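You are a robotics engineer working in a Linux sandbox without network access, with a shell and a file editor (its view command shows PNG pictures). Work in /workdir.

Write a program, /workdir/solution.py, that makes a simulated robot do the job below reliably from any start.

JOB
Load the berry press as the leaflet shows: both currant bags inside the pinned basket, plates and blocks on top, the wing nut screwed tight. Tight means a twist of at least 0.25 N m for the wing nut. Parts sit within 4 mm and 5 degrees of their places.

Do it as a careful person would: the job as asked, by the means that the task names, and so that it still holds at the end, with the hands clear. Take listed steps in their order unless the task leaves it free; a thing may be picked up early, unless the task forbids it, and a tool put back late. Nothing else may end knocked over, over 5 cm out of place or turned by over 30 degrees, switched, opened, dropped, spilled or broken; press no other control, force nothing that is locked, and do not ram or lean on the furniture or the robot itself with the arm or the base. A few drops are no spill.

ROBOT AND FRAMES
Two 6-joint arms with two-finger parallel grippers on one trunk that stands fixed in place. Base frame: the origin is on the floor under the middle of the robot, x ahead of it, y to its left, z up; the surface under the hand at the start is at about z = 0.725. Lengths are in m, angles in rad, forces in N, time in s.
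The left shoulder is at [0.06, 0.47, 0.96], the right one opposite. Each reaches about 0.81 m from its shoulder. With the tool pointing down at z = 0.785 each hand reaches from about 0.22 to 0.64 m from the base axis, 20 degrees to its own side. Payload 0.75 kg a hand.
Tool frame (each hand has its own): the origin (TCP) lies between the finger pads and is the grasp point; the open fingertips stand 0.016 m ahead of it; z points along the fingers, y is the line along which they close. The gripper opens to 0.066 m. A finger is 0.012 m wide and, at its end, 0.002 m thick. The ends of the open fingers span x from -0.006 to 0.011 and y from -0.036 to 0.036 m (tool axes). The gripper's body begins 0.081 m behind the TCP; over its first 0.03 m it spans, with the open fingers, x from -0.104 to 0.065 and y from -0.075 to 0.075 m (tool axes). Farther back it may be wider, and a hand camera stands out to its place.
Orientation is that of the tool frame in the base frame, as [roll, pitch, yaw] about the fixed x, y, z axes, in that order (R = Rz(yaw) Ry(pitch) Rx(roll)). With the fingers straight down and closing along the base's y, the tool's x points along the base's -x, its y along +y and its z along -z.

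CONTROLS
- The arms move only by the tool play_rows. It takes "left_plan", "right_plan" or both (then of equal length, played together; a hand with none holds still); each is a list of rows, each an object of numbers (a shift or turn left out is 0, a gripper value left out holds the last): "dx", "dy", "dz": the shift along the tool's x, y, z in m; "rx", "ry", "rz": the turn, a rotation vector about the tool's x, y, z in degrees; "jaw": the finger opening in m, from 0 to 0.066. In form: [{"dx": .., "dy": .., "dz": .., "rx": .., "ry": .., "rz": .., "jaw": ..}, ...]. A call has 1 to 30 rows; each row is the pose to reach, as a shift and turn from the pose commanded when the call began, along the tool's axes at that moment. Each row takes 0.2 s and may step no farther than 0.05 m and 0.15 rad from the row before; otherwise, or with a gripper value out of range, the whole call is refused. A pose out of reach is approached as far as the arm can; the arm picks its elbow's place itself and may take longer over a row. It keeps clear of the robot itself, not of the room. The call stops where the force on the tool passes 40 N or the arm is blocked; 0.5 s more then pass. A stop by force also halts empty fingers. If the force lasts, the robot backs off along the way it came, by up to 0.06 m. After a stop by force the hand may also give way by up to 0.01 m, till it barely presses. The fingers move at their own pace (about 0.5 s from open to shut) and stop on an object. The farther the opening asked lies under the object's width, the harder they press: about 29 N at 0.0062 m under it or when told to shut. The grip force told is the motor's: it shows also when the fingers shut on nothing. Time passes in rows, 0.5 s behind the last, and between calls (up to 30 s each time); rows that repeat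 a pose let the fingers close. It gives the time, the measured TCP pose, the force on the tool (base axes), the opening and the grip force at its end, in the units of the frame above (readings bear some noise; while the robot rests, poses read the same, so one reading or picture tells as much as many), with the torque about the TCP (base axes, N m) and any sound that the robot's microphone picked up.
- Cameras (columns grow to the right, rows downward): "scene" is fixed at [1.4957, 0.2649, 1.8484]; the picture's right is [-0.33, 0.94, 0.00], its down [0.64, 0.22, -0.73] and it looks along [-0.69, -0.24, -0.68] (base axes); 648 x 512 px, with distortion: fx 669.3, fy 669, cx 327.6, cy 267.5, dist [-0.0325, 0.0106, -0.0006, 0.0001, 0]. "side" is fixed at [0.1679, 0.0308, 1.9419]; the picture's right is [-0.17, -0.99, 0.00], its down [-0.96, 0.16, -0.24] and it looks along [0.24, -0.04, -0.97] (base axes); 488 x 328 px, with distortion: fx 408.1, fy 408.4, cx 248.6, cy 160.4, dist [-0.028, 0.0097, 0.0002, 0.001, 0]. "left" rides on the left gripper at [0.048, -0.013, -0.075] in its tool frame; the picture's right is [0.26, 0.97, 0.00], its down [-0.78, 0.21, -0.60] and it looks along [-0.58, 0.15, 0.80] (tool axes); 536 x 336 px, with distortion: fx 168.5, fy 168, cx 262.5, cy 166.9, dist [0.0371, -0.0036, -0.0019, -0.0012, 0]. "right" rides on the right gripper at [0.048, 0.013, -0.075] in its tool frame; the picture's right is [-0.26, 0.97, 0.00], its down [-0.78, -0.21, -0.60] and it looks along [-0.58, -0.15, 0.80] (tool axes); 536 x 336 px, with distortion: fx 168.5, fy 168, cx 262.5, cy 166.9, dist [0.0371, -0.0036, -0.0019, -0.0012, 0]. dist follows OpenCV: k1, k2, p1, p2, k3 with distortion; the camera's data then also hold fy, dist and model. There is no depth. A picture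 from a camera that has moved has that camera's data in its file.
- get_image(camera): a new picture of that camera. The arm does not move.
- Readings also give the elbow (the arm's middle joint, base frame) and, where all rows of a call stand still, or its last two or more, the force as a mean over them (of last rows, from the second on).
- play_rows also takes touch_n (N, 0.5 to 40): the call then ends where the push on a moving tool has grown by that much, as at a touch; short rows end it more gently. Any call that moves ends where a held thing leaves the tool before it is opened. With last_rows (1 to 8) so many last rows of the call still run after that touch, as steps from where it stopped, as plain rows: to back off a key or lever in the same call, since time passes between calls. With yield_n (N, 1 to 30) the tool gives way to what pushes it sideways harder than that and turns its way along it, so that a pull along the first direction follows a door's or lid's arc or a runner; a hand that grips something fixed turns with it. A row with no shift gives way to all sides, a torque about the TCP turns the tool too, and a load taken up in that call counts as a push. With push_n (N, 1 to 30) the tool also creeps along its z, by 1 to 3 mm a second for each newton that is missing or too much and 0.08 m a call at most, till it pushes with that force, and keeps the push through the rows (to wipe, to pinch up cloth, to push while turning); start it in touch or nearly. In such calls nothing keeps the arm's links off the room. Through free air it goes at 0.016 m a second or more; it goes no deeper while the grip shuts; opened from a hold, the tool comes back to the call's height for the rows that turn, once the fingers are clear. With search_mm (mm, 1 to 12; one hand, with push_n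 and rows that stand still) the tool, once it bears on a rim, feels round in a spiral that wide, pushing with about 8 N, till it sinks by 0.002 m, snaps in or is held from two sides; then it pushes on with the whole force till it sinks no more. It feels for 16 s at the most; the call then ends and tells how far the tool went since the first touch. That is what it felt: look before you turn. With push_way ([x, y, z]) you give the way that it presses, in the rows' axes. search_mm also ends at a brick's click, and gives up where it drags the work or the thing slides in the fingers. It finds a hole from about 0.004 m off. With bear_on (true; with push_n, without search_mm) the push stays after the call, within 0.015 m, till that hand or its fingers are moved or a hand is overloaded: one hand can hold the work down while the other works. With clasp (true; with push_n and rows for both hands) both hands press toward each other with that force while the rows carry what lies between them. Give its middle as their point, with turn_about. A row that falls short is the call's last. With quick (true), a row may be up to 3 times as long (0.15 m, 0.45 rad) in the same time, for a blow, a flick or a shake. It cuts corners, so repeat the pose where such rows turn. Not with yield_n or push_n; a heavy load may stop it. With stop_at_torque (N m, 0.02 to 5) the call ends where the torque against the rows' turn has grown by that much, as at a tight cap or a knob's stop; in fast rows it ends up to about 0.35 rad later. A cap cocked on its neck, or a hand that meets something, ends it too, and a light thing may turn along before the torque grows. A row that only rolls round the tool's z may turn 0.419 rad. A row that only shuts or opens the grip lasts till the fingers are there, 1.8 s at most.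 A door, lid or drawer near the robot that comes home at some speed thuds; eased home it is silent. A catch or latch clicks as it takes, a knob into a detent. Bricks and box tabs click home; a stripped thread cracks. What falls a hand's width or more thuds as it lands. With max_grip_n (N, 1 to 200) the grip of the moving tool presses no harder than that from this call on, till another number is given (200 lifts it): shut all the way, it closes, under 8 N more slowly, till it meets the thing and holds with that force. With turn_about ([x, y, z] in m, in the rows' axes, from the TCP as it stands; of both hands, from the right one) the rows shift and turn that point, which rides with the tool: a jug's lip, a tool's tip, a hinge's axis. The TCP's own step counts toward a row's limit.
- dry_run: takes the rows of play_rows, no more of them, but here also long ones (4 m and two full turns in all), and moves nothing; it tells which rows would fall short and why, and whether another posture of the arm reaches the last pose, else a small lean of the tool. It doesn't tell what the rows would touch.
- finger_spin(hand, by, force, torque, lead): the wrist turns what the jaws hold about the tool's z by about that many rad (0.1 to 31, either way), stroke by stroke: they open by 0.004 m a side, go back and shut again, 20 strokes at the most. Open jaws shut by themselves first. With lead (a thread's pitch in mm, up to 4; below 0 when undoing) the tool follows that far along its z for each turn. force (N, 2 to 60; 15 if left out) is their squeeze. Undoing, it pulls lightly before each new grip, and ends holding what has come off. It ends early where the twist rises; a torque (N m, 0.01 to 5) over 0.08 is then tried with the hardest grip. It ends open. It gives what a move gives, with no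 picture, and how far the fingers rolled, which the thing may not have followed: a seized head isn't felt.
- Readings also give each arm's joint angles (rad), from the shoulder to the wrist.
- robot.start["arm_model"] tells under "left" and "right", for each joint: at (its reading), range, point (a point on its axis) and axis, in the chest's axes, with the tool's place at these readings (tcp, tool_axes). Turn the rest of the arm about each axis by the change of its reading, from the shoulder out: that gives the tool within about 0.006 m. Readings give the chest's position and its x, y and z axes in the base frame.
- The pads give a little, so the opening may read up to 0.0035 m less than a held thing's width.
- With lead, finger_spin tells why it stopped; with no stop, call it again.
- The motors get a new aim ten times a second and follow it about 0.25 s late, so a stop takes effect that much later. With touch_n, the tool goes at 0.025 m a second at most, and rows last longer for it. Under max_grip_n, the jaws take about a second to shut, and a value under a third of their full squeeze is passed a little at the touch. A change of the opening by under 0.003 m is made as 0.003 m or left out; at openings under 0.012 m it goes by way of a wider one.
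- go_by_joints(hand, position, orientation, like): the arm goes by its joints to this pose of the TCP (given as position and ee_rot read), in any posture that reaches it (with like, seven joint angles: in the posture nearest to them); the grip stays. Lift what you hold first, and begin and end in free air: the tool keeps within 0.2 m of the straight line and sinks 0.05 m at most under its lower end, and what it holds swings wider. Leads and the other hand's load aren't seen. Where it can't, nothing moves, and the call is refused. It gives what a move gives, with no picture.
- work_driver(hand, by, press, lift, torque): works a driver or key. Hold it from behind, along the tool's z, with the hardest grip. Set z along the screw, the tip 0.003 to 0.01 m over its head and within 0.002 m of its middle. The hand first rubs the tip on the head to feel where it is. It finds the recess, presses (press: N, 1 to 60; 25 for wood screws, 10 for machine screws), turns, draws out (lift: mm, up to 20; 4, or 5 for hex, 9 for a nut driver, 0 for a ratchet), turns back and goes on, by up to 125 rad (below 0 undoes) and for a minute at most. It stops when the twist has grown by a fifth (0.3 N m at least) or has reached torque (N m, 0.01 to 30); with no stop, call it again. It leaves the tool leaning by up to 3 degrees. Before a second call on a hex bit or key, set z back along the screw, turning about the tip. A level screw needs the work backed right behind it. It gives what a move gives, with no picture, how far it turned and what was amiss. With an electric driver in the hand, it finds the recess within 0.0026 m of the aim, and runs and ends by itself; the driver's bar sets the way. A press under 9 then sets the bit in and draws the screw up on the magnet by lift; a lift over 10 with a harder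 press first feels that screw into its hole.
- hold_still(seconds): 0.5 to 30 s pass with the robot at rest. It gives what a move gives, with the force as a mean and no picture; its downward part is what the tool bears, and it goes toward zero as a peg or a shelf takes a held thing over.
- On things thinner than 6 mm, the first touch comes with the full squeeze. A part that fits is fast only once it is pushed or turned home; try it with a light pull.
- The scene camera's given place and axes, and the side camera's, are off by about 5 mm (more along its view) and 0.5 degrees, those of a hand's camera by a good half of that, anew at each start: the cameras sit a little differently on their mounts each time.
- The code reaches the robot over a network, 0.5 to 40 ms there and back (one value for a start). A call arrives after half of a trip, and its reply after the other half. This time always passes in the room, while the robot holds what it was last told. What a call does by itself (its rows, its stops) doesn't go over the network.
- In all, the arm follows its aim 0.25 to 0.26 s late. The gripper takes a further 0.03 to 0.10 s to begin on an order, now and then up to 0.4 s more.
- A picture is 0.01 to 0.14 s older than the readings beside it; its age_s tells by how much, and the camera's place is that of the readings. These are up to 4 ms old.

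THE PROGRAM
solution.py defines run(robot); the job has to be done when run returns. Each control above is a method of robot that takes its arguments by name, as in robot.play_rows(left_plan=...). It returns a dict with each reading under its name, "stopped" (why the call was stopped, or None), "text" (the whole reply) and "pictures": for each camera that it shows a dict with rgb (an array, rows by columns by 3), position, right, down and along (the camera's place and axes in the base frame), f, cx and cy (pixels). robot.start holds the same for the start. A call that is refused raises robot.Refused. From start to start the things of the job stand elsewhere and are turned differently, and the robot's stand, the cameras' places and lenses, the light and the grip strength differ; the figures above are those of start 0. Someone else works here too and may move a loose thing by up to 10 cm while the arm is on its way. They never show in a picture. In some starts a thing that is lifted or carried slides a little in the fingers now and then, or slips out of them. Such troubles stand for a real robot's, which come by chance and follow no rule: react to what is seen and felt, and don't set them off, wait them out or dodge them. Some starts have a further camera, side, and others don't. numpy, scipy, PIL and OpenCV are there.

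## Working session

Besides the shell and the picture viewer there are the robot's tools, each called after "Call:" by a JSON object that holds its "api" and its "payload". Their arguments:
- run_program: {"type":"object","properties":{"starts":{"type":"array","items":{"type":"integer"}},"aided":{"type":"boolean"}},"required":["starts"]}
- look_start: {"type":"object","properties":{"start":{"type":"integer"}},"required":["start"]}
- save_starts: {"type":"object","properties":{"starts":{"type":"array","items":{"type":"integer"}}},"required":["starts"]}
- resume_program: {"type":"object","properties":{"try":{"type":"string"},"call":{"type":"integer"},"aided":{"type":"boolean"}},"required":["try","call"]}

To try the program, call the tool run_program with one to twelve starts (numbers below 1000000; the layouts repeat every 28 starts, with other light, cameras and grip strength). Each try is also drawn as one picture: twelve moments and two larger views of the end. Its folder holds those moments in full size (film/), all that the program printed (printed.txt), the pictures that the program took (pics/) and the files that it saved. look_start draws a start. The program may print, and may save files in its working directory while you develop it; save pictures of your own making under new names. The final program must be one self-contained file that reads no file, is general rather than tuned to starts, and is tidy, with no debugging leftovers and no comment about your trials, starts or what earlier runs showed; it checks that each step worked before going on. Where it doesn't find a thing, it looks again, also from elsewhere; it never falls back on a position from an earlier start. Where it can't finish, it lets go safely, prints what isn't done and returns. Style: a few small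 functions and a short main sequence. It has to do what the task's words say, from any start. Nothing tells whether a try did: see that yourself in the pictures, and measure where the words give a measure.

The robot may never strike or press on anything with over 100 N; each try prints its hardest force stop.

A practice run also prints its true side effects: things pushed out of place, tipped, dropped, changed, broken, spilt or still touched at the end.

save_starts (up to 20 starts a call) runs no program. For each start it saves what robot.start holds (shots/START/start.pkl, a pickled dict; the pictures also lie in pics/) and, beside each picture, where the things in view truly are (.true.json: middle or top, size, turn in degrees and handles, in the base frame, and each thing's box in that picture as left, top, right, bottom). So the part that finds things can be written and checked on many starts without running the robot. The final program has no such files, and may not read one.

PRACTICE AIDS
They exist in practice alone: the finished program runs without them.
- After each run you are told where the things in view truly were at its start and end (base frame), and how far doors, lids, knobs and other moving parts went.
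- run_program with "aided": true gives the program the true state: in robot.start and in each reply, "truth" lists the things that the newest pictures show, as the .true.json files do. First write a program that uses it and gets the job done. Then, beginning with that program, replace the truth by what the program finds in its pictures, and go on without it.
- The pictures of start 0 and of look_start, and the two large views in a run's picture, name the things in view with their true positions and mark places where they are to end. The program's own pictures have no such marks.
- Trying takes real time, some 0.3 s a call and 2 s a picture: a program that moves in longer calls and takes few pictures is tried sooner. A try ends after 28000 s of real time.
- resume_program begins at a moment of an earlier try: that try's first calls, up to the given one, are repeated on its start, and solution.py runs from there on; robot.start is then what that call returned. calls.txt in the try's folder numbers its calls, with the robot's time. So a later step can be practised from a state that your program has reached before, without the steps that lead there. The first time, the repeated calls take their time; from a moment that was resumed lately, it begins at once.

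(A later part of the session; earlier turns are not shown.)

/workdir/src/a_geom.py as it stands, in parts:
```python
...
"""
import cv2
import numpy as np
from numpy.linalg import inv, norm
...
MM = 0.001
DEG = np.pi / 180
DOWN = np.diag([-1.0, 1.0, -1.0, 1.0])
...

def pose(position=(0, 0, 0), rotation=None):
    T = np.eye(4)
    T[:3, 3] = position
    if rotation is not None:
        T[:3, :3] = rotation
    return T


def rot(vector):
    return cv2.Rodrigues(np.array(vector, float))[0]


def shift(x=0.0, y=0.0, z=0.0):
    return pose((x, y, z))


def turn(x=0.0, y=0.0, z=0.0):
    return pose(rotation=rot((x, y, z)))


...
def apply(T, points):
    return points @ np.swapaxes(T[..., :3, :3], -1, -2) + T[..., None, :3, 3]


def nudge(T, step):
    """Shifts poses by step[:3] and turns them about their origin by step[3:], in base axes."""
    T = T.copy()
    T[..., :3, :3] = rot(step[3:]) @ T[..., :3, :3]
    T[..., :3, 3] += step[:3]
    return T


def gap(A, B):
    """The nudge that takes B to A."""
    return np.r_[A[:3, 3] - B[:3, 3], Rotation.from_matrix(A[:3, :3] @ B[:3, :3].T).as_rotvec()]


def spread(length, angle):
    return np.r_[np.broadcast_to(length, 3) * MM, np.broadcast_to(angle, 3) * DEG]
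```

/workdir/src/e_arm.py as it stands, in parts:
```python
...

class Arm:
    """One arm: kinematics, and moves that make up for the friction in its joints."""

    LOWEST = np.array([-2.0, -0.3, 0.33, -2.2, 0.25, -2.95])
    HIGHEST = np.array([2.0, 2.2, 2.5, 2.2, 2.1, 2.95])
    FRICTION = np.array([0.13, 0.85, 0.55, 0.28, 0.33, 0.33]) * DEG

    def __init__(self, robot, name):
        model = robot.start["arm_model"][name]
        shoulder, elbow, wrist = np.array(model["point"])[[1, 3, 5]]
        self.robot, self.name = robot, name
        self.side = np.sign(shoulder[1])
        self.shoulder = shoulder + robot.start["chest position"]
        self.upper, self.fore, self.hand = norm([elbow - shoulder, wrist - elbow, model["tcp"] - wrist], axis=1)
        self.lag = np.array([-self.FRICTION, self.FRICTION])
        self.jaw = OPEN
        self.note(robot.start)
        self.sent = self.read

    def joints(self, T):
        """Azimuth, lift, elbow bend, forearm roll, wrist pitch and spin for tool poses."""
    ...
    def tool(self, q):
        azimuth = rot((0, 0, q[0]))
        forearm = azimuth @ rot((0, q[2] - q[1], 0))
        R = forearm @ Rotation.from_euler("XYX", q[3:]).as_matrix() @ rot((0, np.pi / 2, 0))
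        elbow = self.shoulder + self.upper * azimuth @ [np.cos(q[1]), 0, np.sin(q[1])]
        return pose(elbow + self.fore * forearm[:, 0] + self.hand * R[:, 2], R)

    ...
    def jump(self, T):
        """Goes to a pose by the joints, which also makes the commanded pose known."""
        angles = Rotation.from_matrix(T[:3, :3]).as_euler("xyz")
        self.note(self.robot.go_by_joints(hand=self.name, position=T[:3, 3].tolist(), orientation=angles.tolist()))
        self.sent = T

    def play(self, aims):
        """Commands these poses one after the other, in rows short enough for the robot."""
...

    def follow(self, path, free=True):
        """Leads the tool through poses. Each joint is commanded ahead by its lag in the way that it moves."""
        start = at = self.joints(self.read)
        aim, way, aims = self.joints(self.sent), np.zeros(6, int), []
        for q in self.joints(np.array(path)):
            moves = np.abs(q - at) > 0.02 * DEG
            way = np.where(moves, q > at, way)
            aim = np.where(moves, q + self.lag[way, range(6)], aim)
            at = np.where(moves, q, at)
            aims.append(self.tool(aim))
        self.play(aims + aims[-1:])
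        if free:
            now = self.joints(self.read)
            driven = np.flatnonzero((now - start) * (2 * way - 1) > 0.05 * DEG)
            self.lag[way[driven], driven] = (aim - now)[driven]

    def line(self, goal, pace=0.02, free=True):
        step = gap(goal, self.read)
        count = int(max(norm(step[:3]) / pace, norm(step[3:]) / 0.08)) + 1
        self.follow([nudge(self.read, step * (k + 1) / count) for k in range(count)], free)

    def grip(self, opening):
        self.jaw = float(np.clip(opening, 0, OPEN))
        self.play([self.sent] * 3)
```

View /workdir/v/a.png

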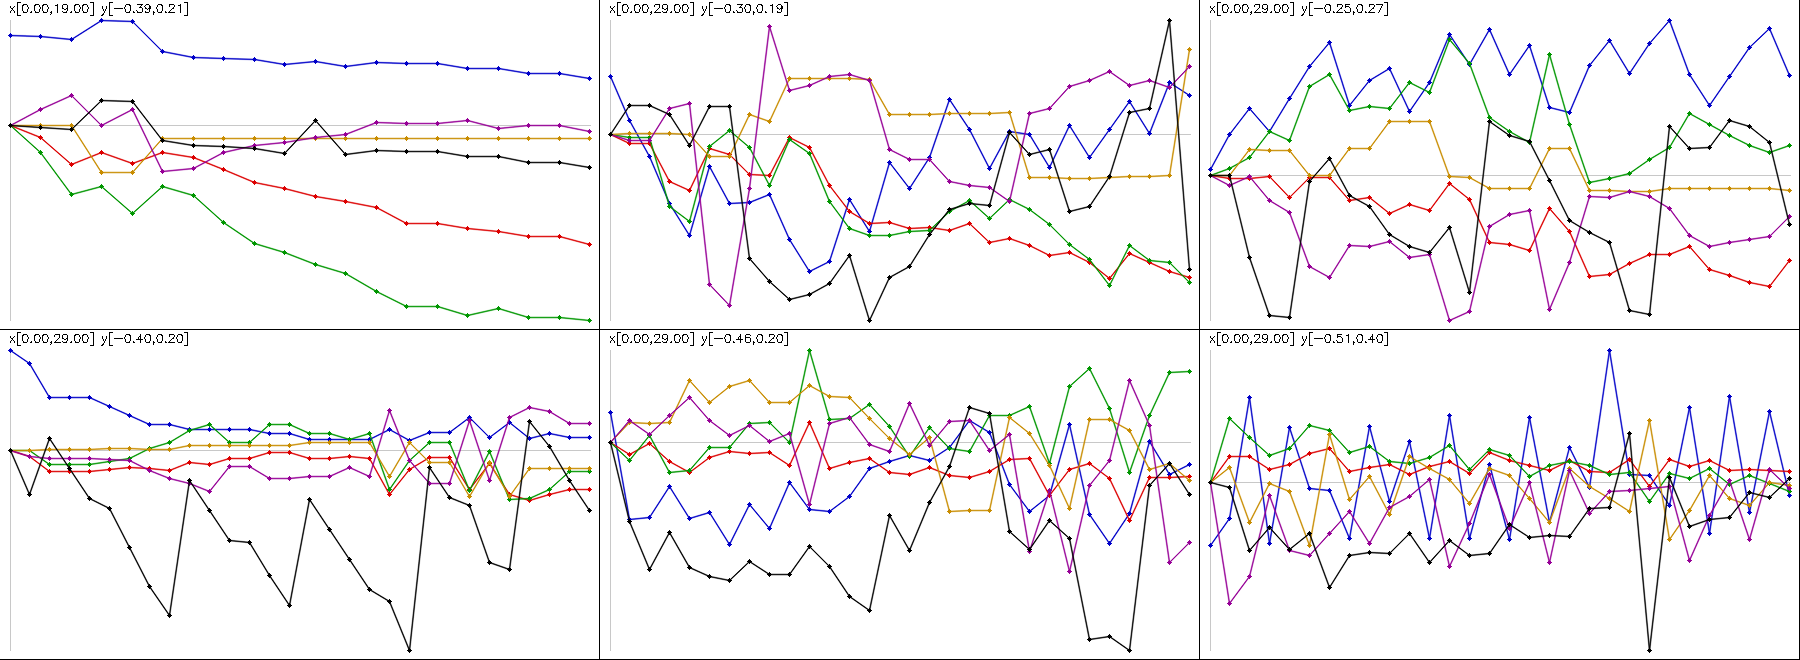

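```bash
cd /workdir; cat > src/b_shapes.py <<'E'


# ---------------------------------------------------------------- shapes (mm, as lists of quads)

# Colours of faces that look up, with the table as 1.
COLOURS = dict(table=(1, 1, 1), red=(1.25, .52, .5), steel=(1.4, 1.35, 1.35), wood=(1.5, 1.17, .8),
               dark=(.9, .66, .55), oak=(1.27, .94, .65), brass=(1.5, 1.12, .55), black=(.5, .48, .49),
               green=(.72, 1.15, .8), bag=(1.4, .98, 1.12), paper=(1.9, 1.85, 1.8), finger=(.4, .38, .36),
               hole=(.1, .1, .1))
MATERIALS = list(COLOURS)


def loft(rings, closed=True):
    rings = np.array(rings, float)
    ahead = np.roll(rings, -1, 1)
    quads = np.stack([rings[:-1], ahead[:-1], ahead[1:], rings[1:]], 2)
    return (quads if closed else quads[:, :-1]).reshape(-1, 4, 3)


def lathe(profile, count=16, arc=None):
    a = np.linspace(*arc, count) if arc else np.linspace(0, 2 * np.pi, count, endpoint=False)
    return loft([np.c_[r * np.cos(a), r * np.sin(a), z + 0 * a] for r, z in profile], not arc)


def tube(inner, outer, bottom, top, *rest):
    return lathe([(inner, bottom), (outer, bottom), (outer, top), (inner, top), (inner, bottom)], *rest)


def segment(radius, chord, levels):
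    """A D-shaped prism; levels are (scale, height) pairs."""
    edge = np.arcsin(chord / radius)
    a = np.linspace(edge, np.pi - edge, 25)
    outline = radius * np.c_[np.cos(a), np.sin(a)]
    middle = outline.mean(0)
    levels = [(0, levels[0][1]), *levels, (0, levels[-1][1])]
    return loft([np.c_[middle + (outline - middle) * scale, z + 0 * a] for scale, z in levels])


def box(x0, x1, y0, y1, z0, z1):
    low, high = [np.array([(x0, y0, z), (x1, y0, z), (x1, y1, z), (x0, y1, z)]) for z in (z0, z1)]
    return np.concatenate([loft([low, high]), [low[::-1], high]])


def around(quads, degrees):
    return np.concatenate([quads @ rot((0, 0, a * DEG)).T for a in degrees])


class Mesh:
    """Coloured quads, with their edges and a cloud of surface points."""

    def __init__(self, **parts):
        self.quads = np.concatenate([q for quads in parts.values() for q in quads]) * MM
        self.material = np.concatenate([[MATERIALS.index(m)] * len(q) for m in parts for q in parts[m]])
        q = self.quads
        normal = np.cross(q[:, 2] - q[:, 0], q[:, 3] - q[:, 1])
        self.normal = normal / (norm(normal, axis=1)[:, None] + 1e-15)
        corners, edges = np.round(q * 1e5 + .01).astype(int), {}
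        for face in np.flatnonzero(norm(normal, axis=1) > 1e-12):
            for k in range(4):
                a, b = sorted([tuple(corners[face, k]), tuple(corners[face, (k + 1) % 4])])
                if a != b:
                    edges.setdefault((self.material[face], a, b), [face, k, face])[2] = face
        face, k, other = np.array(list(edges.values())).T
        fold = np.where(face == other, 0, (self.normal[face] * self.normal[other]).sum(1))
        keep = fold < .9999
        self.faces, self.crease = np.c_[face, other][keep], fold[keep] < .8
        self.tails, self.heads = q[face, k][keep], q[face, (k + 1) % 4][keep]
        points = np.concatenate([self.cover(quad) for quad in q])
        self.cloud = points[np.unique(np.round(points / (4 * MM)), axis=0, return_index=True)[1]]
        self.middle = (points.min(0) + points.max(0)) / 2
        self.radius = norm(points - self.middle, axis=1).max()

    @staticmethod
    def cover(quad):
        a, b, c, d = quad
        s = np.linspace(0, 1, 2 + int(max(norm(b - a), norm(c - d)) / (4 * MM)))[:, None, None]
        t = np.linspace(0, 1, 2 + int(max(norm(d - a), norm(c - b)) / (4 * MM)))[:, None]
        return ((a + (b - a) * s) * (1 - t) + (d + (c - d) * s) * t).reshape(-1, 3)


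def basket_half(colour, eye):
    boards = [around(box(57, 63.2, -5.55, 5.55, 0, 100), np.linspace(13.9, 166.1, 11)),
              box(48.2, 64.9, 2, 6.2, 0, 99.9), box(-64.9, -48.2, 2, 6.2, 0, 99.9)]
    bands = [tube(63.7, 65.3, z, z + 13, 25, (.03, np.pi - .03)) for z in (12, eye)]
    eyes = around(tube(3.8, 8.5, eye + .3, eye + 12) + [77, 0, 0], (0, 180))
    return Mesh(wood=boards, **{colour: bands + [eyes]})


# Sections of a finger along the tool's z: z, x from, x to, thickness.
FINGER = np.array([(-68, -8, 24, 18.5), (-57.3, -18, 35.5, 18.5), (-53.2, -19.2, 32.4, 18.5),
                   (-39, -15.6, 20.5, 22.2), (-15, -9.6, 15.7, 12.1), (16, -1.7, 8.7, 1.2)])


def finger(side):
    rings = [[(a, .24 + (16 - z) * .043, z), (b, .24 + (16 - z) * .043, z), (b, .24 + t, z), (a, .24 + t, z)]
             for z, a, b, t in [*FINGER, (16, 3, 3, 0)]]
    return Mesh(finger=[(loft(rings) * [1, side, 1])[:, ::side]])


FINGERS = {side: finger(side) for side in (1, -1)}
SHAPES = dict(
    press=Mesh(red=[lathe([(0, 28.3), (98.2, 28.3), (99.6, 47.8), (96.3, 47.8), (94, 33.6), (0, 33.6)], 60),
                    around(box(67.5, 75, -6.9, 6.9, 33.6, 42.7), range(30, 360, 60)),
                    box(-44.3, 44.3, -6.7, 6.7, 33.6, 41.6), box(-66.9, 66.9, -1.2, 1.2, 33.6, 40.1),
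                    tube(0, 5.7, 97, 119) @ rot((np.pi / 2, 0, 0)).T + [0, 0, 33]],
               steel=[tube(0, 5.7, 33.6, 175)]),
    black=basket_half("black", 72),
    green=basket_half("green", 86),
    bag=Mesh(bag=[segment(54, 9, [(.92, 0), (.99, 7.7), (.968, 57.7), (.953, 65.9), (.948, 67.9)])]),
    plate=Mesh(wood=[segment(55.2, 7.3, [(1, 0), (1, 11.3)]), box(-37.8, 37.8, 22, 35.7, 11.3, 27.6),
                     *[box(a, b, 22, 35.7, 27.6, 33.4) for a, b in ((-37.8, -33.1), (-8.8, 8.8), (33.1, 37.8))]]),
    holder=Mesh(oak=[box(-45, 45, -25, 25, 0, 34)]),
    block=Mesh(dark=[box(-11, 11, -40, 40, 0, 23.8)]),
    nut=Mesh(black=[lathe([(0, 0), (27.1, 0), (27.1, 6.2), (16.8, 11), (14.8, 37.5), (13.4, 39.3), (6.2, 39.3)], 32),
                    around(box(13.4, 44.5, -4.1, 4.1, 21.3, 35.6), (0, 180))],
             hole=[lathe([(6.2, 39.3), (6.2, 5), (0, 5)])]),
    pin=Mesh(brass=[lathe([(0, 40.3), (7.8, 40.3), (7.8, 60.2), (5.9, 62), (0, 62)])],
             steel=[lathe([(0, 0), (1, 0), (3, 8.9), (3, 40.3)], 12)]),
    leaflet=Mesh(paper=[box(-2, 2, -210, 210, 0, 325) @ rot((0, 35 * DEG, 0)).T]))
E
cat > src/c_vision.py <<'E'


# ---------------------------------------------------------------- pictures

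def tint(rgb):
    """Brightness and two colour axes, on which shade counts for little."""
    return np.log(np.asarray(rgb, "f4") + .08) @ np.float32([[.2, .9, .5], [.2, -.9, .5], [.2, 0, -1]])


def painted(colour, up):
    return tint(colour * (.62 + .38 * np.clip(up, -.4, 1))[..., None])


def pick(image, uv):
    """Interpolated pixel values at an array of picture positions."""
    where = uv.reshape(len(uv), -1, 2).astype("f4")
    return cv2.remap(image, where, None, cv2.INTER_LINEAR, borderMode=cv2.BORDER_REPLICATE).reshape(*uv.shape[:-1], -1)


def table_grey(picture):
    rgb = picture["rgb"].reshape(-1, 3)[::7].astype("f4")
    level = rgb.mean(1)
    return np.median(rgb[(np.abs(rgb - level[:, None]).max(1) < .16 * level) & (level > 75) & (level < 200)], 0)


class View:
    """An undistorted picture, scaled to the table's grey. T is the camera's pose."""

    def __init__(self, picture, grey):
        self.K = np.array([[picture["f"], 0, picture["cx"]], [0, picture["fy"], picture["cy"]], [0, 0, 1]])
        rgb, inside = [cv2.undistort(image, self.K, np.array(picture["dist"]))
                       for image in (picture["rgb"], np.full(picture["rgb"].shape[:2], 255, "u1"))]
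        self.valid = cv2.erode((inside > 254).astype("u1"), np.ones((5, 5)), borderValue=0) > 0
        self.rgb = cv2.GaussianBlur(rgb / grey, (0, 0), .7)
        self.tint = tint(self.rgb)
        self.soft = cv2.GaussianBlur(self.tint, (0, 0), 2)
        axes = np.c_[picture["right"], picture["down"], picture["along"]]
        self.T = pose(picture["position"], Rotation.from_matrix(axes).as_matrix())

    def pixels(self, points):
        """Picture positions of points in the camera's frame."""
        return points[..., :2] / np.maximum(points[..., 2:], 1e-4) * self.K[[0, 1], [0, 1]] + self.K[:2, 2]

    def project(self, points):
        return self.pixels(apply(inv(self.T), points))

    def raster(self, quads):
        """For each pixel the nearest quad's number (from 1) and its inverse depth."""
        height, width = self.valid.shape
        uv = self.pixels(quads)
        normal = np.cross(quads[:, 2] - quads[:, 0], quads[:, 3] - quads[:, 1])
        offset = (normal * quads[:, 0]).sum(1)

        def spans(start, end, limit):
            start, end = np.ceil([start, end]).clip(0, limit).astype(int)
            count = np.maximum(end - start, 0)
            return count, np.arange(count.sum()) - np.repeat(np.cumsum(count) - count - start, count)

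        facing = (offset < 0) & (quads[..., 2].min(1) > .004)
        count, y = spans(uv[..., 1].min(1), uv[..., 1].max(1) * facing, height)
        face = np.repeat(np.arange(len(quads)), count)
        a, b = uv[face], np.roll(uv[face], -1, 1)
        t = (y[:, None] - a[..., 1]) / (b[..., 1] - a[..., 1] + 1e-9)
        cut, hit = a[..., 0] + t * (b[..., 0] - a[..., 0]), (t >= 0) & (t <= 1)
        count, x = spans(np.where(hit, cut, 1e9).min(1), np.where(hit, cut, -1).max(1), width)
        plane = normal[face] / offset[face, None] @ inv(self.K)
        near = np.repeat(plane[:, 0], count) * x + np.repeat(plane[:, 1] * y + plane[:, 2], count)
        buffer = np.zeros(height * width, np.int64)
        np.maximum.at(buffer, np.repeat(y * width, count) + x,
                      (near * 1e6).astype(np.int64) << 16 | np.repeat(face + 1, count))
        buffer = buffer.reshape(height, width)
        return buffer & 0xffff, (buffer >> 16).astype("f4") * 1e-6

    def window(self, centre, radius):
        """The part of the view round a point of the room."""
        part = copy(self)
        size = int(radius * self.K[0, 0] * 1.5 / max(apply(inv(self.T), centre[None])[0, 2], .03)) + 12
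        u, v = self.project(centre[None])[0].clip(0, self.valid.shape[::-1]).astype(int)
        left, top = max(u - size, 0), max(v - size, 0)
        for layer in ("valid", "rgb", "tint", "soft"):
            setattr(part, layer, getattr(self, layer)[top:v + size, left:u + size].copy())
        part.K = self.K - [[0, 0, left], [0, 0, top], [0, 0, 0]]
        return part


class Render:
    """What a view should show of bodies, given as (mesh, pose) pairs."""

    def __init__(self, view, bodies):
        self.view, self.bodies = view, bodies
        self.face, self.near = view.raster(np.concatenate([apply(inv(view.T) @ T, m.quads) for m, T in bodies]))
        material = np.concatenate([[0]] + [m.material for m, _ in bodies])
        up = np.concatenate([[1]] + [m.normal @ T[2, :3] for m, T in bodies])
        self.colour = painted(np.array(list(COLOURS.values()))[material], up)
        self.body = np.repeat(np.arange(-1, len(bodies)), [1] + [len(m.quads) for m, _ in bodies])
        fingers = (material == MATERIALS.index("finger"))[self.face].astype("u1")
        self.free = view.valid & (cv2.dilate(fingers, np.ones((9, 9))) == 0)
        self.far = cv2.erode(self.near, np.ones((3, 3)))

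    def at(self, image, uv):
        u, v = np.rint(uv).clip(0, np.array(image.shape[::-1]) - 1).astype(int).T
        return image[v, u]

    def edges(self, index, spacing=4):
        """Points on a body's visible edges, with their normals and the expected step in tint."""
        view, (mesh, T) = self.view, self.bodies[index]
        M = inv(view.T) @ T
        front = (((inv(M)[:3, 3] - mesh.quads[:, 0]) * mesh.normal).sum(1) > 0)[mesh.faces]
        a, b = apply(M, mesh.tails), apply(M, mesh.heads)
        shown = np.flatnonzero(((front[:, 0] != front[:, 1]) | mesh.crease & front[:, 0])
                               & (a[:, 2] > .01) & (b[:, 2] > .01))
        run = view.pixels(b[shown]) - view.pixels(a[shown])
        length = norm(run, axis=1).clip(1e-6, 600)
        ends = np.r_[0, np.cumsum(length)]
        along = np.arange(spacing / 2, ends[-1], spacing)
        k = np.searchsorted(ends, along) - 1
        t, edge = ((along - ends[k]) / length[k])[:, None], shown[k]
        points = mesh.tails[edge] + t * (mesh.heads - mesh.tails)[edge]
        local = apply(M, points)
        uv, normal = view.pixels(local), run[k][:, ::-1] * [1, -1] / norm(run[k], axis=1)[:, None].clip(1e-6)
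        step = self.colour[self.at(self.face, uv + 1.3 * normal)] - self.colour[self.at(self.face, uv - 1.3 * normal)]
        free = view.valid if mesh in FINGERS.values() else self.free
        ok = self.at(free, uv) & (self.at(self.far, uv) * (local[:, 2] - .0015) < 1) & (norm(step, axis=1) > .08)
        return Edges(view, points[ok], uv[ok], normal[ok], step[ok])

    def likeness(self, index):
        """How well the picture's colours agree with a body's, from 0 to 1."""
        mask = (self.body[self.face] == index) & self.free
        miss = self.view.tint[mask] - self.colour[self.face[mask]]
        return np.exp(-(miss ** 2).sum(1) / .12).sum() / (mask.sum() + 1)

    def search(self, indices, scatter, pivot, tries=400):
        """The nudge of these bodies about a pivot that best lays their outlines on the picture's."""
        view, edges = self.view, [self.edges(k) for k in indices]
        points = np.concatenate([apply(self.bodies[k][1], e.points) for k, e in zip(indices, edges)])
        if len(points) < 10:
            return np.zeros(6), 0
        uv, across = np.concatenate([e.uv for e in edges]), 3 * np.concatenate([e.normal for e in edges])
        drawn = cv2.GaussianBlur(self.colour[self.face], (0, 0), 2)
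        step = pick(drawn, uv + across) - pick(drawn, uv - across)
        weight = (step ** 2).sum(1) + 1e-6
        random = np.random.default_rng(0)
        k = random.choice(len(points), min(tries // 3, 200), p=weight / weight.sum())
        points, across, step, weight = points[k] - pivot, across[k], step[k], weight[k]
        best, free = np.zeros((1, 6)), self.free.astype("f4")
        for scale in (1, .4, .2, .1):
            z = np.r_[best, best[random.integers(len(best), size=tries)] + scale * random.normal(size=(tries, 6))]
            turns = Rotation.from_rotvec(z[:, 3:] * scatter[3:]).as_matrix()
            uv = view.project(points @ turns.transpose(0, 2, 1) + (z[:, :3] * scatter[:3] + pivot)[:, None])
            seen, found = pick(free, uv)[..., 0], pick(view.soft, uv + across) - pick(view.soft, uv - across)
            match = (2 * (found * step).sum(2) / ((found ** 2).sum(2) + weight)).clip(0) ** 2
            score = (match * seen + .15 * (1 - seen)).mean(1) - .002 * (z ** 2).sum(1)
            best = z[np.argsort(-score)[:int(2 + 25 * scale)]]
        return best[0] * scatter, score.max()


class Edges:
    """Model edge points, and the edges of the picture that lie across them."""

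    def __init__(self, view, points, uv, normal, step):
        self.view, self.points, self.uv, self.normal, self.step = view, points, uv, normal, step

    def scan(self, reach):
        offsets = np.arange(-reach - 2, reach + 3.)
        line = self.uv[:, None] + offsets[:, None] * self.normal[:, None]
        aside = 1.3 * self.normal[:, None, ::-1] * [1, -1]

        def slope(image):
            profile = (pick(image, line) + pick(image, line + aside) + pick(image, line - aside)) / 3
            return profile[:, 2:] - profile[:, :-2]

        size, g = norm(self.step, axis=1)[:, None], slope(self.view.tint)
        r = ((g * self.step[:, None]).sum(2) / size).clip(0) ** 2 / (norm(g, axis=2) + 1e-3)
        peak = r[:, 1:-1]
        self.strength = ((peak >= r[:, :-2]) & (peak > r[:, 2:])) * peak ** 2 / (peak ** 2 + (.3 * size) ** 2 + .0009)
        g = slope(self.view.rgb)
        a, b, c = [(part * g[:, 1:-1]).sum(2) for part in (g[:, :-2], g[:, 1:-1], g[:, 2:])]
        self.offsets = offsets[2:-2] + (.5 * (c - a) / (2 * b - a - c).clip(1e-6)).clip(-1, 1)
        return self

    def pull(self, T, blur):
        """For the body at T: normal equations for nudging it onto the picture's edges, and the share that fits."""
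        view, world = self.view, apply(T, self.points)
        local = apply(inv(view.T), world)
        now = ((view.pixels(local) - self.uv) * self.normal).sum(1)
        weights = self.strength * np.exp(-.5 * ((self.offsets - now[:, None]) / blur) ** 2)
        total = weights.sum(1)
        miss, trust = (weights * self.offsets).sum(1) / (total + 1e-9) - now, total / (total + .15)
        g = self.normal * view.K[[0, 1], [0, 1]] / local[:, 2:]
        g = np.c_[g, -(g * local[:, :2]).sum(1) / local[:, 2]] @ view.T[:3, :3].T
        J = np.c_[g, np.cross(world - T[:3, 3], g)]
        weighted = J.T * trust / (4 * blur ** 2)
        return weighted @ J, weighted @ miss, trust.mean()


# Rounds of edge fitting: how many pixels to scan, and the blurs to use in turn.
ROUNDS = ((8, (4, 4, 3, 2, 2)), (5, (2, 2, 1.5, 1.5)), (3, (1.2, 1.2, 1, 1)))
LEAST_EDGES = 12


def lever(point, pivot):
    """Turns a nudge about a pivot into the same nudge about another point."""
    A = np.eye(6)
    A[:3, 3:] = np.cross(point - pivot, np.eye(3))
    return A


def fit(view, mesh, start, scatter, others):
    """Fits one body among others to the view. Gives its pose and how good the fit is."""
    T, prior, share = start, np.diag(1 / scatter ** 2), 0
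    for reach, blurs in ROUNDS:
        render = Render(view, [(mesh, T)] + others)
        edges = render.edges(0, 3)
        if len(edges.uv) < LEAST_EDGES:
            return T, 0
        edges.scan(reach)
        for blur in blurs:
            H, b, share = edges.pull(T, blur)
            T = nudge(T, np.linalg.solve(H + prior, b - prior @ gap(T, start)))
    return T, share * render.likeness(0) ** .5


def finger_bodies(tool, width):
    return [(mesh, tool @ shift(y=side * width / 2)) for side, mesh in FINGERS.items()]


def camera_mount(view, read, width):
    """The camera's pose in the tool frame, from the fingers' outlines."""
    view.T = given = inv(read) @ view.T
    bodies, prior = finger_bodies(np.eye(4), width), np.diag(1 / spread(2.5, .25) ** 2)
    for reach, blurs in ((14, (7, 7, 5, 5, 3.5, 3.5)), *ROUNDS):
        render = Render(view, bodies)
        edges = [render.edges(k).scan(reach) for k in (0, 1)]
        for blur in blurs:
            H, b = prior, -prior @ gap(view.T, given)
            for edge, (_, T) in zip(edges, bodies):
                A = -lever(T[:3, 3], view.T[:3, 3])
                part = edge.pull(T, blur)
                H, b = H + A.T @ part[0] @ A, b + A.T @ part[1]
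            view.T = nudge(view.T, np.linalg.solve(H, b))
    return view.T
E
python3 - <<'E'
import re
s=open('/workdir/src/a_geom.py').read().replace('import cv2\n','from copy import copy\n\nimport cv2\n',1); open('/workdir/src/a_geom.py','w').write(s)
s=open('/workdir/src/e_arm.py').read()
s=s.replace("    FRICTION = np.array([0.13, 0.85, 0.55, 0.28, 0.33, 0.33]) * DEG\n","    LAG = np.array([[-.13, .25, -.8, -.2, -.2, -.2], [.13, 2.3, .15, .2, .2, .2]]) * DEG\n    LAG_RANGE = np.array([.25, 1.5, 1.2, .4, .7, .3]) * DEG\n")
s=s.replace("np.array([-self.FRICTION, self.FRICTION])","self.LAG.copy()")
a=s.index("    def follow"); b=s.index("    def grip")
s=s[:a]+'''    def follow(self, path, free=True):
        """Leads the tool through poses. Each joint is commanded ahead by its lag for the way that it moves.

        In free air, what is left of the error corrects these lags.
        """
        at, aim, way, aims = self.joints(self.read), self.joints(self.sent), np.full(6, -1), []
        for q in self.joints(np.array(path)):
            moves = np.abs(q - at) > 0.05 * DEG
            way = np.where(moves, q > at, way)
            aim = np.where(moves, q + self.lag[way, range(6)], aim)
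            at = np.where(moves, q, at)
            aims.append(self.tool(aim))
        self.play(aims + aims[-1:])
        if free:
            moved = np.flatnonzero(way >= 0)
            self.lag[way[moved], moved] += 0.5 * (at - self.joints(self.read))[moved]
            self.lag = self.lag.clip(self.LAG - self.LAG_RANGE, self.LAG + self.LAG_RANGE)

    def line(self, goal, pace=0.02, free=True):
        step = gap(goal, self.read)
        self.follow([nudge(self.read, step * t) for t in eased(norm(step[:3]) / pace + norm(step[3:]) / 0.1)], free)

'''+s[b:]
s=s.replace("class Arm:",'''def eased(rows):
    """Shares of a way that takes about that many rows at full pace, and slows down toward its end."""
    t = np.linspace(0, 1, int(1.4 * rows) + 3)[1:]
    return np.sin(t * np.pi / 2)


class Arm:''')
open('/workdir/src/e_arm.py','w').write(s)
E
cat > src/t_survey.py <<'E'
import pickle
def run(robot):
    log=[]
    A={h:Arm(robot,h) for h in('left','right')}
    for h,a in A.items(): a.jump(shift(.30,.45*a.side,1.0)@DOWN)
    for h,a in A.items():
        for (x,y,l),jaw in zip([(.30,.42,0),(.30,.14,0),(.45,.14,0),(.52,.14,15),(.53,.42,15),(.45,.42,0)],(.066,.05,.066,.04,.03,.055)):
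            a.jaw=jaw; a.line(shift(x,y*a.side,1.0)@turn(y=-l*DEG)@DOWN,.04)
            o=robot.get_image(camera=h); log.append(dict(h=h,pic=o['pictures'][h],read=a.read,width=a.width,truth=o['truth']))
        a.line(shift(.30,.45*a.side,1.0)@DOWN,.04)
    pickle.dump((log,{k:v for k,v in robot.start.items() if k!='pictures'}),open('survey.pkl','wb'))
    print('\n'*3)
E
cat src/a_geom.py src/e_arm.py src/t_survey.py > solution.py; sed -i 's/^import cv2$/import cv2/' solution.py; python3 -c "import solution"
```

```text
(no output)
```

Call:
{"api": "run_program", "payload": {"starts": [0,7,15,17,21,26], "aided": true}}

```text
start 0: the program ran to its end; ended at 37 s after 28 calls; force stops 0; side effects: none; picture: runs/013_start0/film.png
truly, at the start (base frame, m): berry press middle [0.55, -0.1, 0.812], turned -90.0 degrees; black-banded basket half middle [0.61, 0.106, 0.775], turned -90.0 degrees; green-banded basket half middle [0.483, 0.11, 0.775], turned 81.0 degrees; currant bag middle [0.652, -0.367, 0.761], turned -13.0 degrees; pressing plate middle [0.753, -0.478, 0.742], turned -63.0 degrees; pressing block middle [0.442, -0.258, 0.737], turned -126.0 degrees; locking pin middle [0.384, 0.198, 0.733], turned 11.0 degrees; currant bag middle [0.384, -0.152, 0.761], turned 90.0 degrees; pressing plate middle [0.547, -0.343, 0.742], turned -97.0 degrees; pressing block middle [0.403, -0.335, 0.737], turned -89.0 degrees; locking pin middle [0.596, 0.251, 0.733], turned 90.0 degrees; wing nut middle [0.472, 0.419, 0.745], turned -24.0 degrees; pin holder middle [0.49, 0.285, 0.742], turned 0.0 degrees
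truly, at the end (base frame, m): berry press middle [0.55, -0.1, 0.812], turned -90.0 degrees; black-banded basket half middle [0.61, 0.106, 0.775], turned -90.0 degrees; green-banded basket half middle [0.483, 0.11, 0.775], turned 81.0 degrees; currant bag middle [0.652, -0.367, 0.761], turned -13.0 degrees; pressing plate middle [0.753, -0.478, 0.742], turned -63.0 degrees; pressing block middle [0.442, -0.258, 0.737], turned -126.0 degrees; locking pin middle [0.384, 0.198, 0.733], turned 11.0 degrees; currant bag middle [0.384, -0.152, 0.761], turned 90.0 degrees; pressing plate middle [0.547, -0.343, 0.742], turned -97.0 degrees; pressing block middle [0.403, -0.335, 0.737], turned -89.0 degrees; locking pin middle [0.596, 0.251, 0.733], turned 90.0 degrees; wing nut middle [0.472, 0.419, 0.745], turned -24.0 degrees; pin holder middle [0.49, 0.285, 0.742], turned 0.0 degrees

start 7: the program ran to its end; ended at 36 s after 28 calls; force stops 0; side effects: none; picture: runs/013_start7/film.png
truly, at the start (base frame, m): berry press middle [0.459, -0.028, 0.812], turned -6.0 degrees; black-banded basket half middle [0.25, -0.001, 0.775], turned 103.0 degrees; green-banded basket half middle [0.302, 0.183, 0.775], turned -29.0 degrees; currant bag middle [0.545, -0.298, 0.761], turned -76.0 degrees; pressing plate middle [0.509, -0.423, 0.742], turned 36.0 degrees; pressing block middle [0.328, -0.223, 0.737], turned -40.0 degrees; locking pin middle [0.438, 0.324, 0.733], turned 11.0 degrees; currant bag middle [0.424, -0.279, 0.761], turned 67.0 degrees; pressing plate middle [0.221, -0.207, 0.742], turned 86.0 degrees; pressing block middle [0.33, -0.343, 0.737], turned 161.0 degrees; locking pin middle [0.578, 0.315, 0.733], turned -149.0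 degrees; wing nut middle [0.47, 0.19, 0.745], turned -52.0 degrees; leaflet middle [0.738, -0.073, 0.858], turned -91.0 degrees; pin holder middle [0.34, 0.335, 0.742], turned 0.0 degrees
truly, at the end (base frame, m): berry press middle [0.459, -0.028, 0.812], turned -6.0 degrees; black-banded basket half middle [0.25, -0.001, 0.775], turned 103.0 degrees; green-banded basket half middle [0.302, 0.183, 0.775], turned -29.0 degrees; currant bag middle [0.545, -0.298, 0.761], turned -76.0 degrees; pressing plate middle [0.509, -0.423, 0.742], turned 36.0 degrees; pressing block middle [0.328, -0.223, 0.737], turned -40.0 degrees; locking pin middle [0.438, 0.324, 0.733], turned 11.0 degrees; currant bag middle [0.424, -0.279, 0.761], turned 67.0 degrees; pressing plate middle [0.221, -0.207, 0.742], turned 86.0 degrees; pressing block middle [0.33, -0.343, 0.737], turned 161.0 degrees; locking pin middle [0.578, 0.315, 0.733], turned -149.0 degrees; wing nut middle [0.47, 0.19, 0.745], turned -52.0 degrees; pin holder middle [0.34, 0.335, 0.742], turned 0.0 degrees

start 15: the program ran to its end; ended at 36 s after 28 calls; force stops 0; side effects: none; picture: runs/013_start15/film.png
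truly, at the start (base frame, m): berry press middle [0.58, -0.087, 0.812], turned 10.0 degrees; black-banded basket half middle [0.683, 0.161, 0.775], turned -5.0 degrees; green-banded basket half middle [0.476, 0.146, 0.775], turned 60.0 degrees; currant bag middle [0.593, -0.318, 0.761], turned -121.0 degrees; pressing plate middle [0.447, -0.489, 0.742], turned -57.0 degrees; pressing block middle [0.414, -0.308, 0.737], turned -14.0 degrees; locking pin middle [0.588, 0.387, 0.733], turned -111.0 degrees; currant bag middle [0.5, -0.293, 0.761], turned -96.0 degrees; pressing plate middle [0.726, -0.448, 0.742], turned -80.0 degrees; pressing block middle [0.638, -0.502, 0.737], turned 145.0 degrees; locking pin middle [0.434, 0.28, 0.733], turned 49.0 degrees; wing nut middle [0.682, 0.289, 0.745], turned -90.0 degrees; pin holder middle [0.54, 0.285, 0.742], turned 0.0 degrees
truly, at the end (base frame, m): berry press middle [0.58, -0.087, 0.812], turned 10.0 degrees; black-banded basket half middle [0.683, 0.161, 0.775], turned -5.0 degrees; green-banded basket half middle [0.476, 0.146, 0.775], turned 60.0 degrees; currant bag middle [0.593, -0.318, 0.761], turned -121.0 degrees; pressing plate middle [0.447, -0.489, 0.742], turned -57.0 degrees; pressing block middle [0.414, -0.308, 0.737], turned -14.0 degrees; locking pin middle [0.588, 0.387, 0.733], turned -111.0 degrees; currant bag middle [0.5, -0.293, 0.761], turned -96.0 degrees; pressing plate middle [0.726, -0.448, 0.742], turned -80.0 degrees; pressing block middle [0.638, -0.502, 0.737], turned 145.0 degrees; locking pin middle [0.434, 0.28, 0.733], turned 49.0 degrees; wing nut middle [0.682, 0.289, 0.745], turned -90.0 degrees; pin holder middle [0.54, 0.285, 0.742], turned 0.0 degrees

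start 17: the program ran to its end; ended at 37 s after 28 calls; force stops 0; side effects: none; picture: runs/013_start17/film.png
truly, at the start (base frame, m): berry press middle [0.4, -0.1, 0.812], turned -90.0 degrees; black-banded basket half middle [0.426, 0.116, 0.775], turned -135.0 degrees; green-banded basket half middle [0.509, 0.375, 0.775], turned -89.0 degrees; currant bag middle [0.272, -0.329, 0.761], turned 39.0 degrees; pressing plate middle [0.563, -0.438, 0.742], turned -141.0 degrees; pressing block middle [0.225, -0.109, 0.737], turned -35.0 degrees; locking pin middle [0.252, 0.264, 0.733], turned -38.0 degrees; currant bag middle [0.453, -0.3, 0.761], turned -167.0 degrees; pressing plate middle [0.371, -0.474, 0.742], turned -150.0 degrees; pressing block middle [0.235, -0.488, 0.737], turned 43.0 degrees; locking pin middle [0.4, 0.368, 0.733], turned 168.0 degrees; wing nut middle [0.652, 0.211, 0.745], turned 96.0 degrees; leaflet middle [0.686, -0.103, 0.858], turned -92.0 degrees; pin holder middle [0.34, 0.285, 0.742], turned 0.0 degrees
truly, at the end (base frame, m): berry press middle [0.4, -0.1, 0.812], turned -90.0 degrees; black-banded basket half middle [0.426, 0.116, 0.775], turned -135.0 degrees; green-banded basket half middle [0.509, 0.375, 0.775], turned -89.0 degrees; currant bag middle [0.272, -0.329, 0.761], turned 39.0 degrees; pressing plate middle [0.563, -0.438, 0.742], turned -141.0 degrees; pressing block middle [0.225, -0.109, 0.737], turned -35.0 degrees; locking pin middle [0.252, 0.264, 0.733], turned -38.0 degrees; currant bag middle [0.453, -0.3, 0.761], turned -167.0 degrees; pressing plate middle [0.371, -0.474, 0.742], turned -150.0 degrees; pressing block middle [0.235, -0.488, 0.737], turned 43.0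 degrees; locking pin middle [0.4, 0.368, 0.733], turned 168.0 degrees; wing nut middle [0.652, 0.211, 0.745], turned 96.0 degrees; pin holder middle [0.34, 0.285, 0.742], turned 0.0 degrees

start 21: the program ran to its end; ended at 37 s after 28 calls; force stops 0; side effects: none; picture: runs/013_start21/film.png
truly, at the start (base frame, m): berry press middle [0.397, -0.037, 0.812], turned -88.0 degrees; black-banded basket half middle [0.25, 0.188, 0.775], turned 82.0 degrees; green-banded basket half middle [0.436, 0.196, 0.775], turned -9.0 degrees; currant bag middle [0.548, -0.389, 0.761], turned -88.0 degrees; pressing plate middle [0.377, -0.217, 0.742], turned -52.0 degrees; pressing block middle [0.251, -0.197, 0.737], turned 145.0 degrees; locking pin middle [0.359, 0.119, 0.733], turned -90.0 degrees; currant bag middle [0.353, -0.343, 0.761], turned -159.0 degrees; pressing plate middle [0.29, -0.469, 0.742], turned 75.0 degrees; pressing block middle [0.444, -0.366, 0.737], turned -180.0 degrees; locking pin middle [0.317, 0.316, 0.754], turned -155.0 degrees; wing nut middle [0.493, 0.332, 0.745], turned -118.0 degrees; leaflet middle [0.679, -0.08, 0.858], turned -80.0 degrees; pin holder middle [0.278, 0.356, 0.742], turned -23.0 degrees
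truly, at the end (base frame, m): berry press middle [0.397, -0.037, 0.812], turned -88.0 degrees; black-banded basket half middle [0.25, 0.188, 0.775], turned 82.0 degrees; green-banded basket half middle [0.436, 0.196, 0.775], turned -9.0 degrees; currant bag middle [0.548, -0.389, 0.761], turned -88.0 degrees; pressing plate middle [0.377, -0.217, 0.742], turned -52.0 degrees; pressing block middle [0.251, -0.197, 0.737], turned 145.0 degrees; locking pin middle [0.359, 0.119, 0.733], turned -90.0 degrees; currant bag middle [0.353, -0.343, 0.761], turned -159.0 degrees; pressing plate middle [0.29, -0.469, 0.742], turned 75.0 degrees; pressing block middle [0.444, -0.366, 0.737], turned -180.0 degrees; locking pin middle [0.317, 0.316, 0.754], turned -155.0 degrees; wing nut middle [0.493, 0.332, 0.745], turned -118.0 degrees; pin holder middle [0.278, 0.356, 0.742], turned -23.0 degrees

start 26: the program ran to its end; ended at 36 s after 28 calls; force stops 0; side effects: none; picture: runs/013_start26/film.png
truly, at the start (base frame, m): berry press middle [0.49, -0.057, 0.812], turned -98.0 degrees; black-banded basket half middle [0.482, 0.159, 0.775], turned 158.0 degrees; green-banded basket half middle [0.309, 0.189, 0.775], turned -90.0 degrees; currant bag middle [0.664, -0.138, 0.761], turned -95.0 degrees; pressing plate middle [0.511, -0.282, 0.742], turned 64.0 degrees; pressing block middle [0.529, -0.411, 0.737], turned -63.0 degrees; locking pin middle [0.333, 0.319, 0.733], turned 84.0 degrees; currant bag middle [0.356, -0.336, 0.761], turned -104.0 degrees; pressing plate middle [0.673, -0.41, 0.742], turned 156.0 degrees; pressing block middle [0.311, -0.164, 0.737], turned 103.0 degrees; locking pin middle [0.319, 0.361, 0.733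], turned -169.0 degrees; wing nut middle [0.636, 0.424, 0.745], turned 175.0 degrees; pin holder middle [0.44, 0.335, 0.742], turned 0.0 degrees
truly, at the end (base frame, m): berry press middle [0.49, -0.057, 0.812], turned -98.0 degrees; black-banded basket half middle [0.482, 0.159, 0.775], turned 158.0 degrees; green-banded basket half middle [0.309, 0.189, 0.775], turned -90.0 degrees; currant bag middle [0.664, -0.138, 0.761], turned -95.0 degrees; pressing plate middle [0.511, -0.282, 0.742], turned 64.0 degrees; pressing block middle [0.529, -0.411, 0.737], turned -63.0 degrees; locking pin middle [0.333, 0.319, 0.733], turned 84.0 degrees; currant bag middle [0.356, -0.336, 0.761], turned -104.0 degrees; pressing plate middle [0.673, -0.41, 0.742], turned 156.0 degrees; pressing block middle [0.311, -0.164, 0.737], turned 103.0 degrees; locking pin middle [0.319, 0.361, 0.733], turned -169.0 degrees; wing nut middle [0.636, 0.424, 0.745], turned 175.0 degrees; pin holder middle [0.44, 0.335, 0.742], turned 0.0 degrees
```

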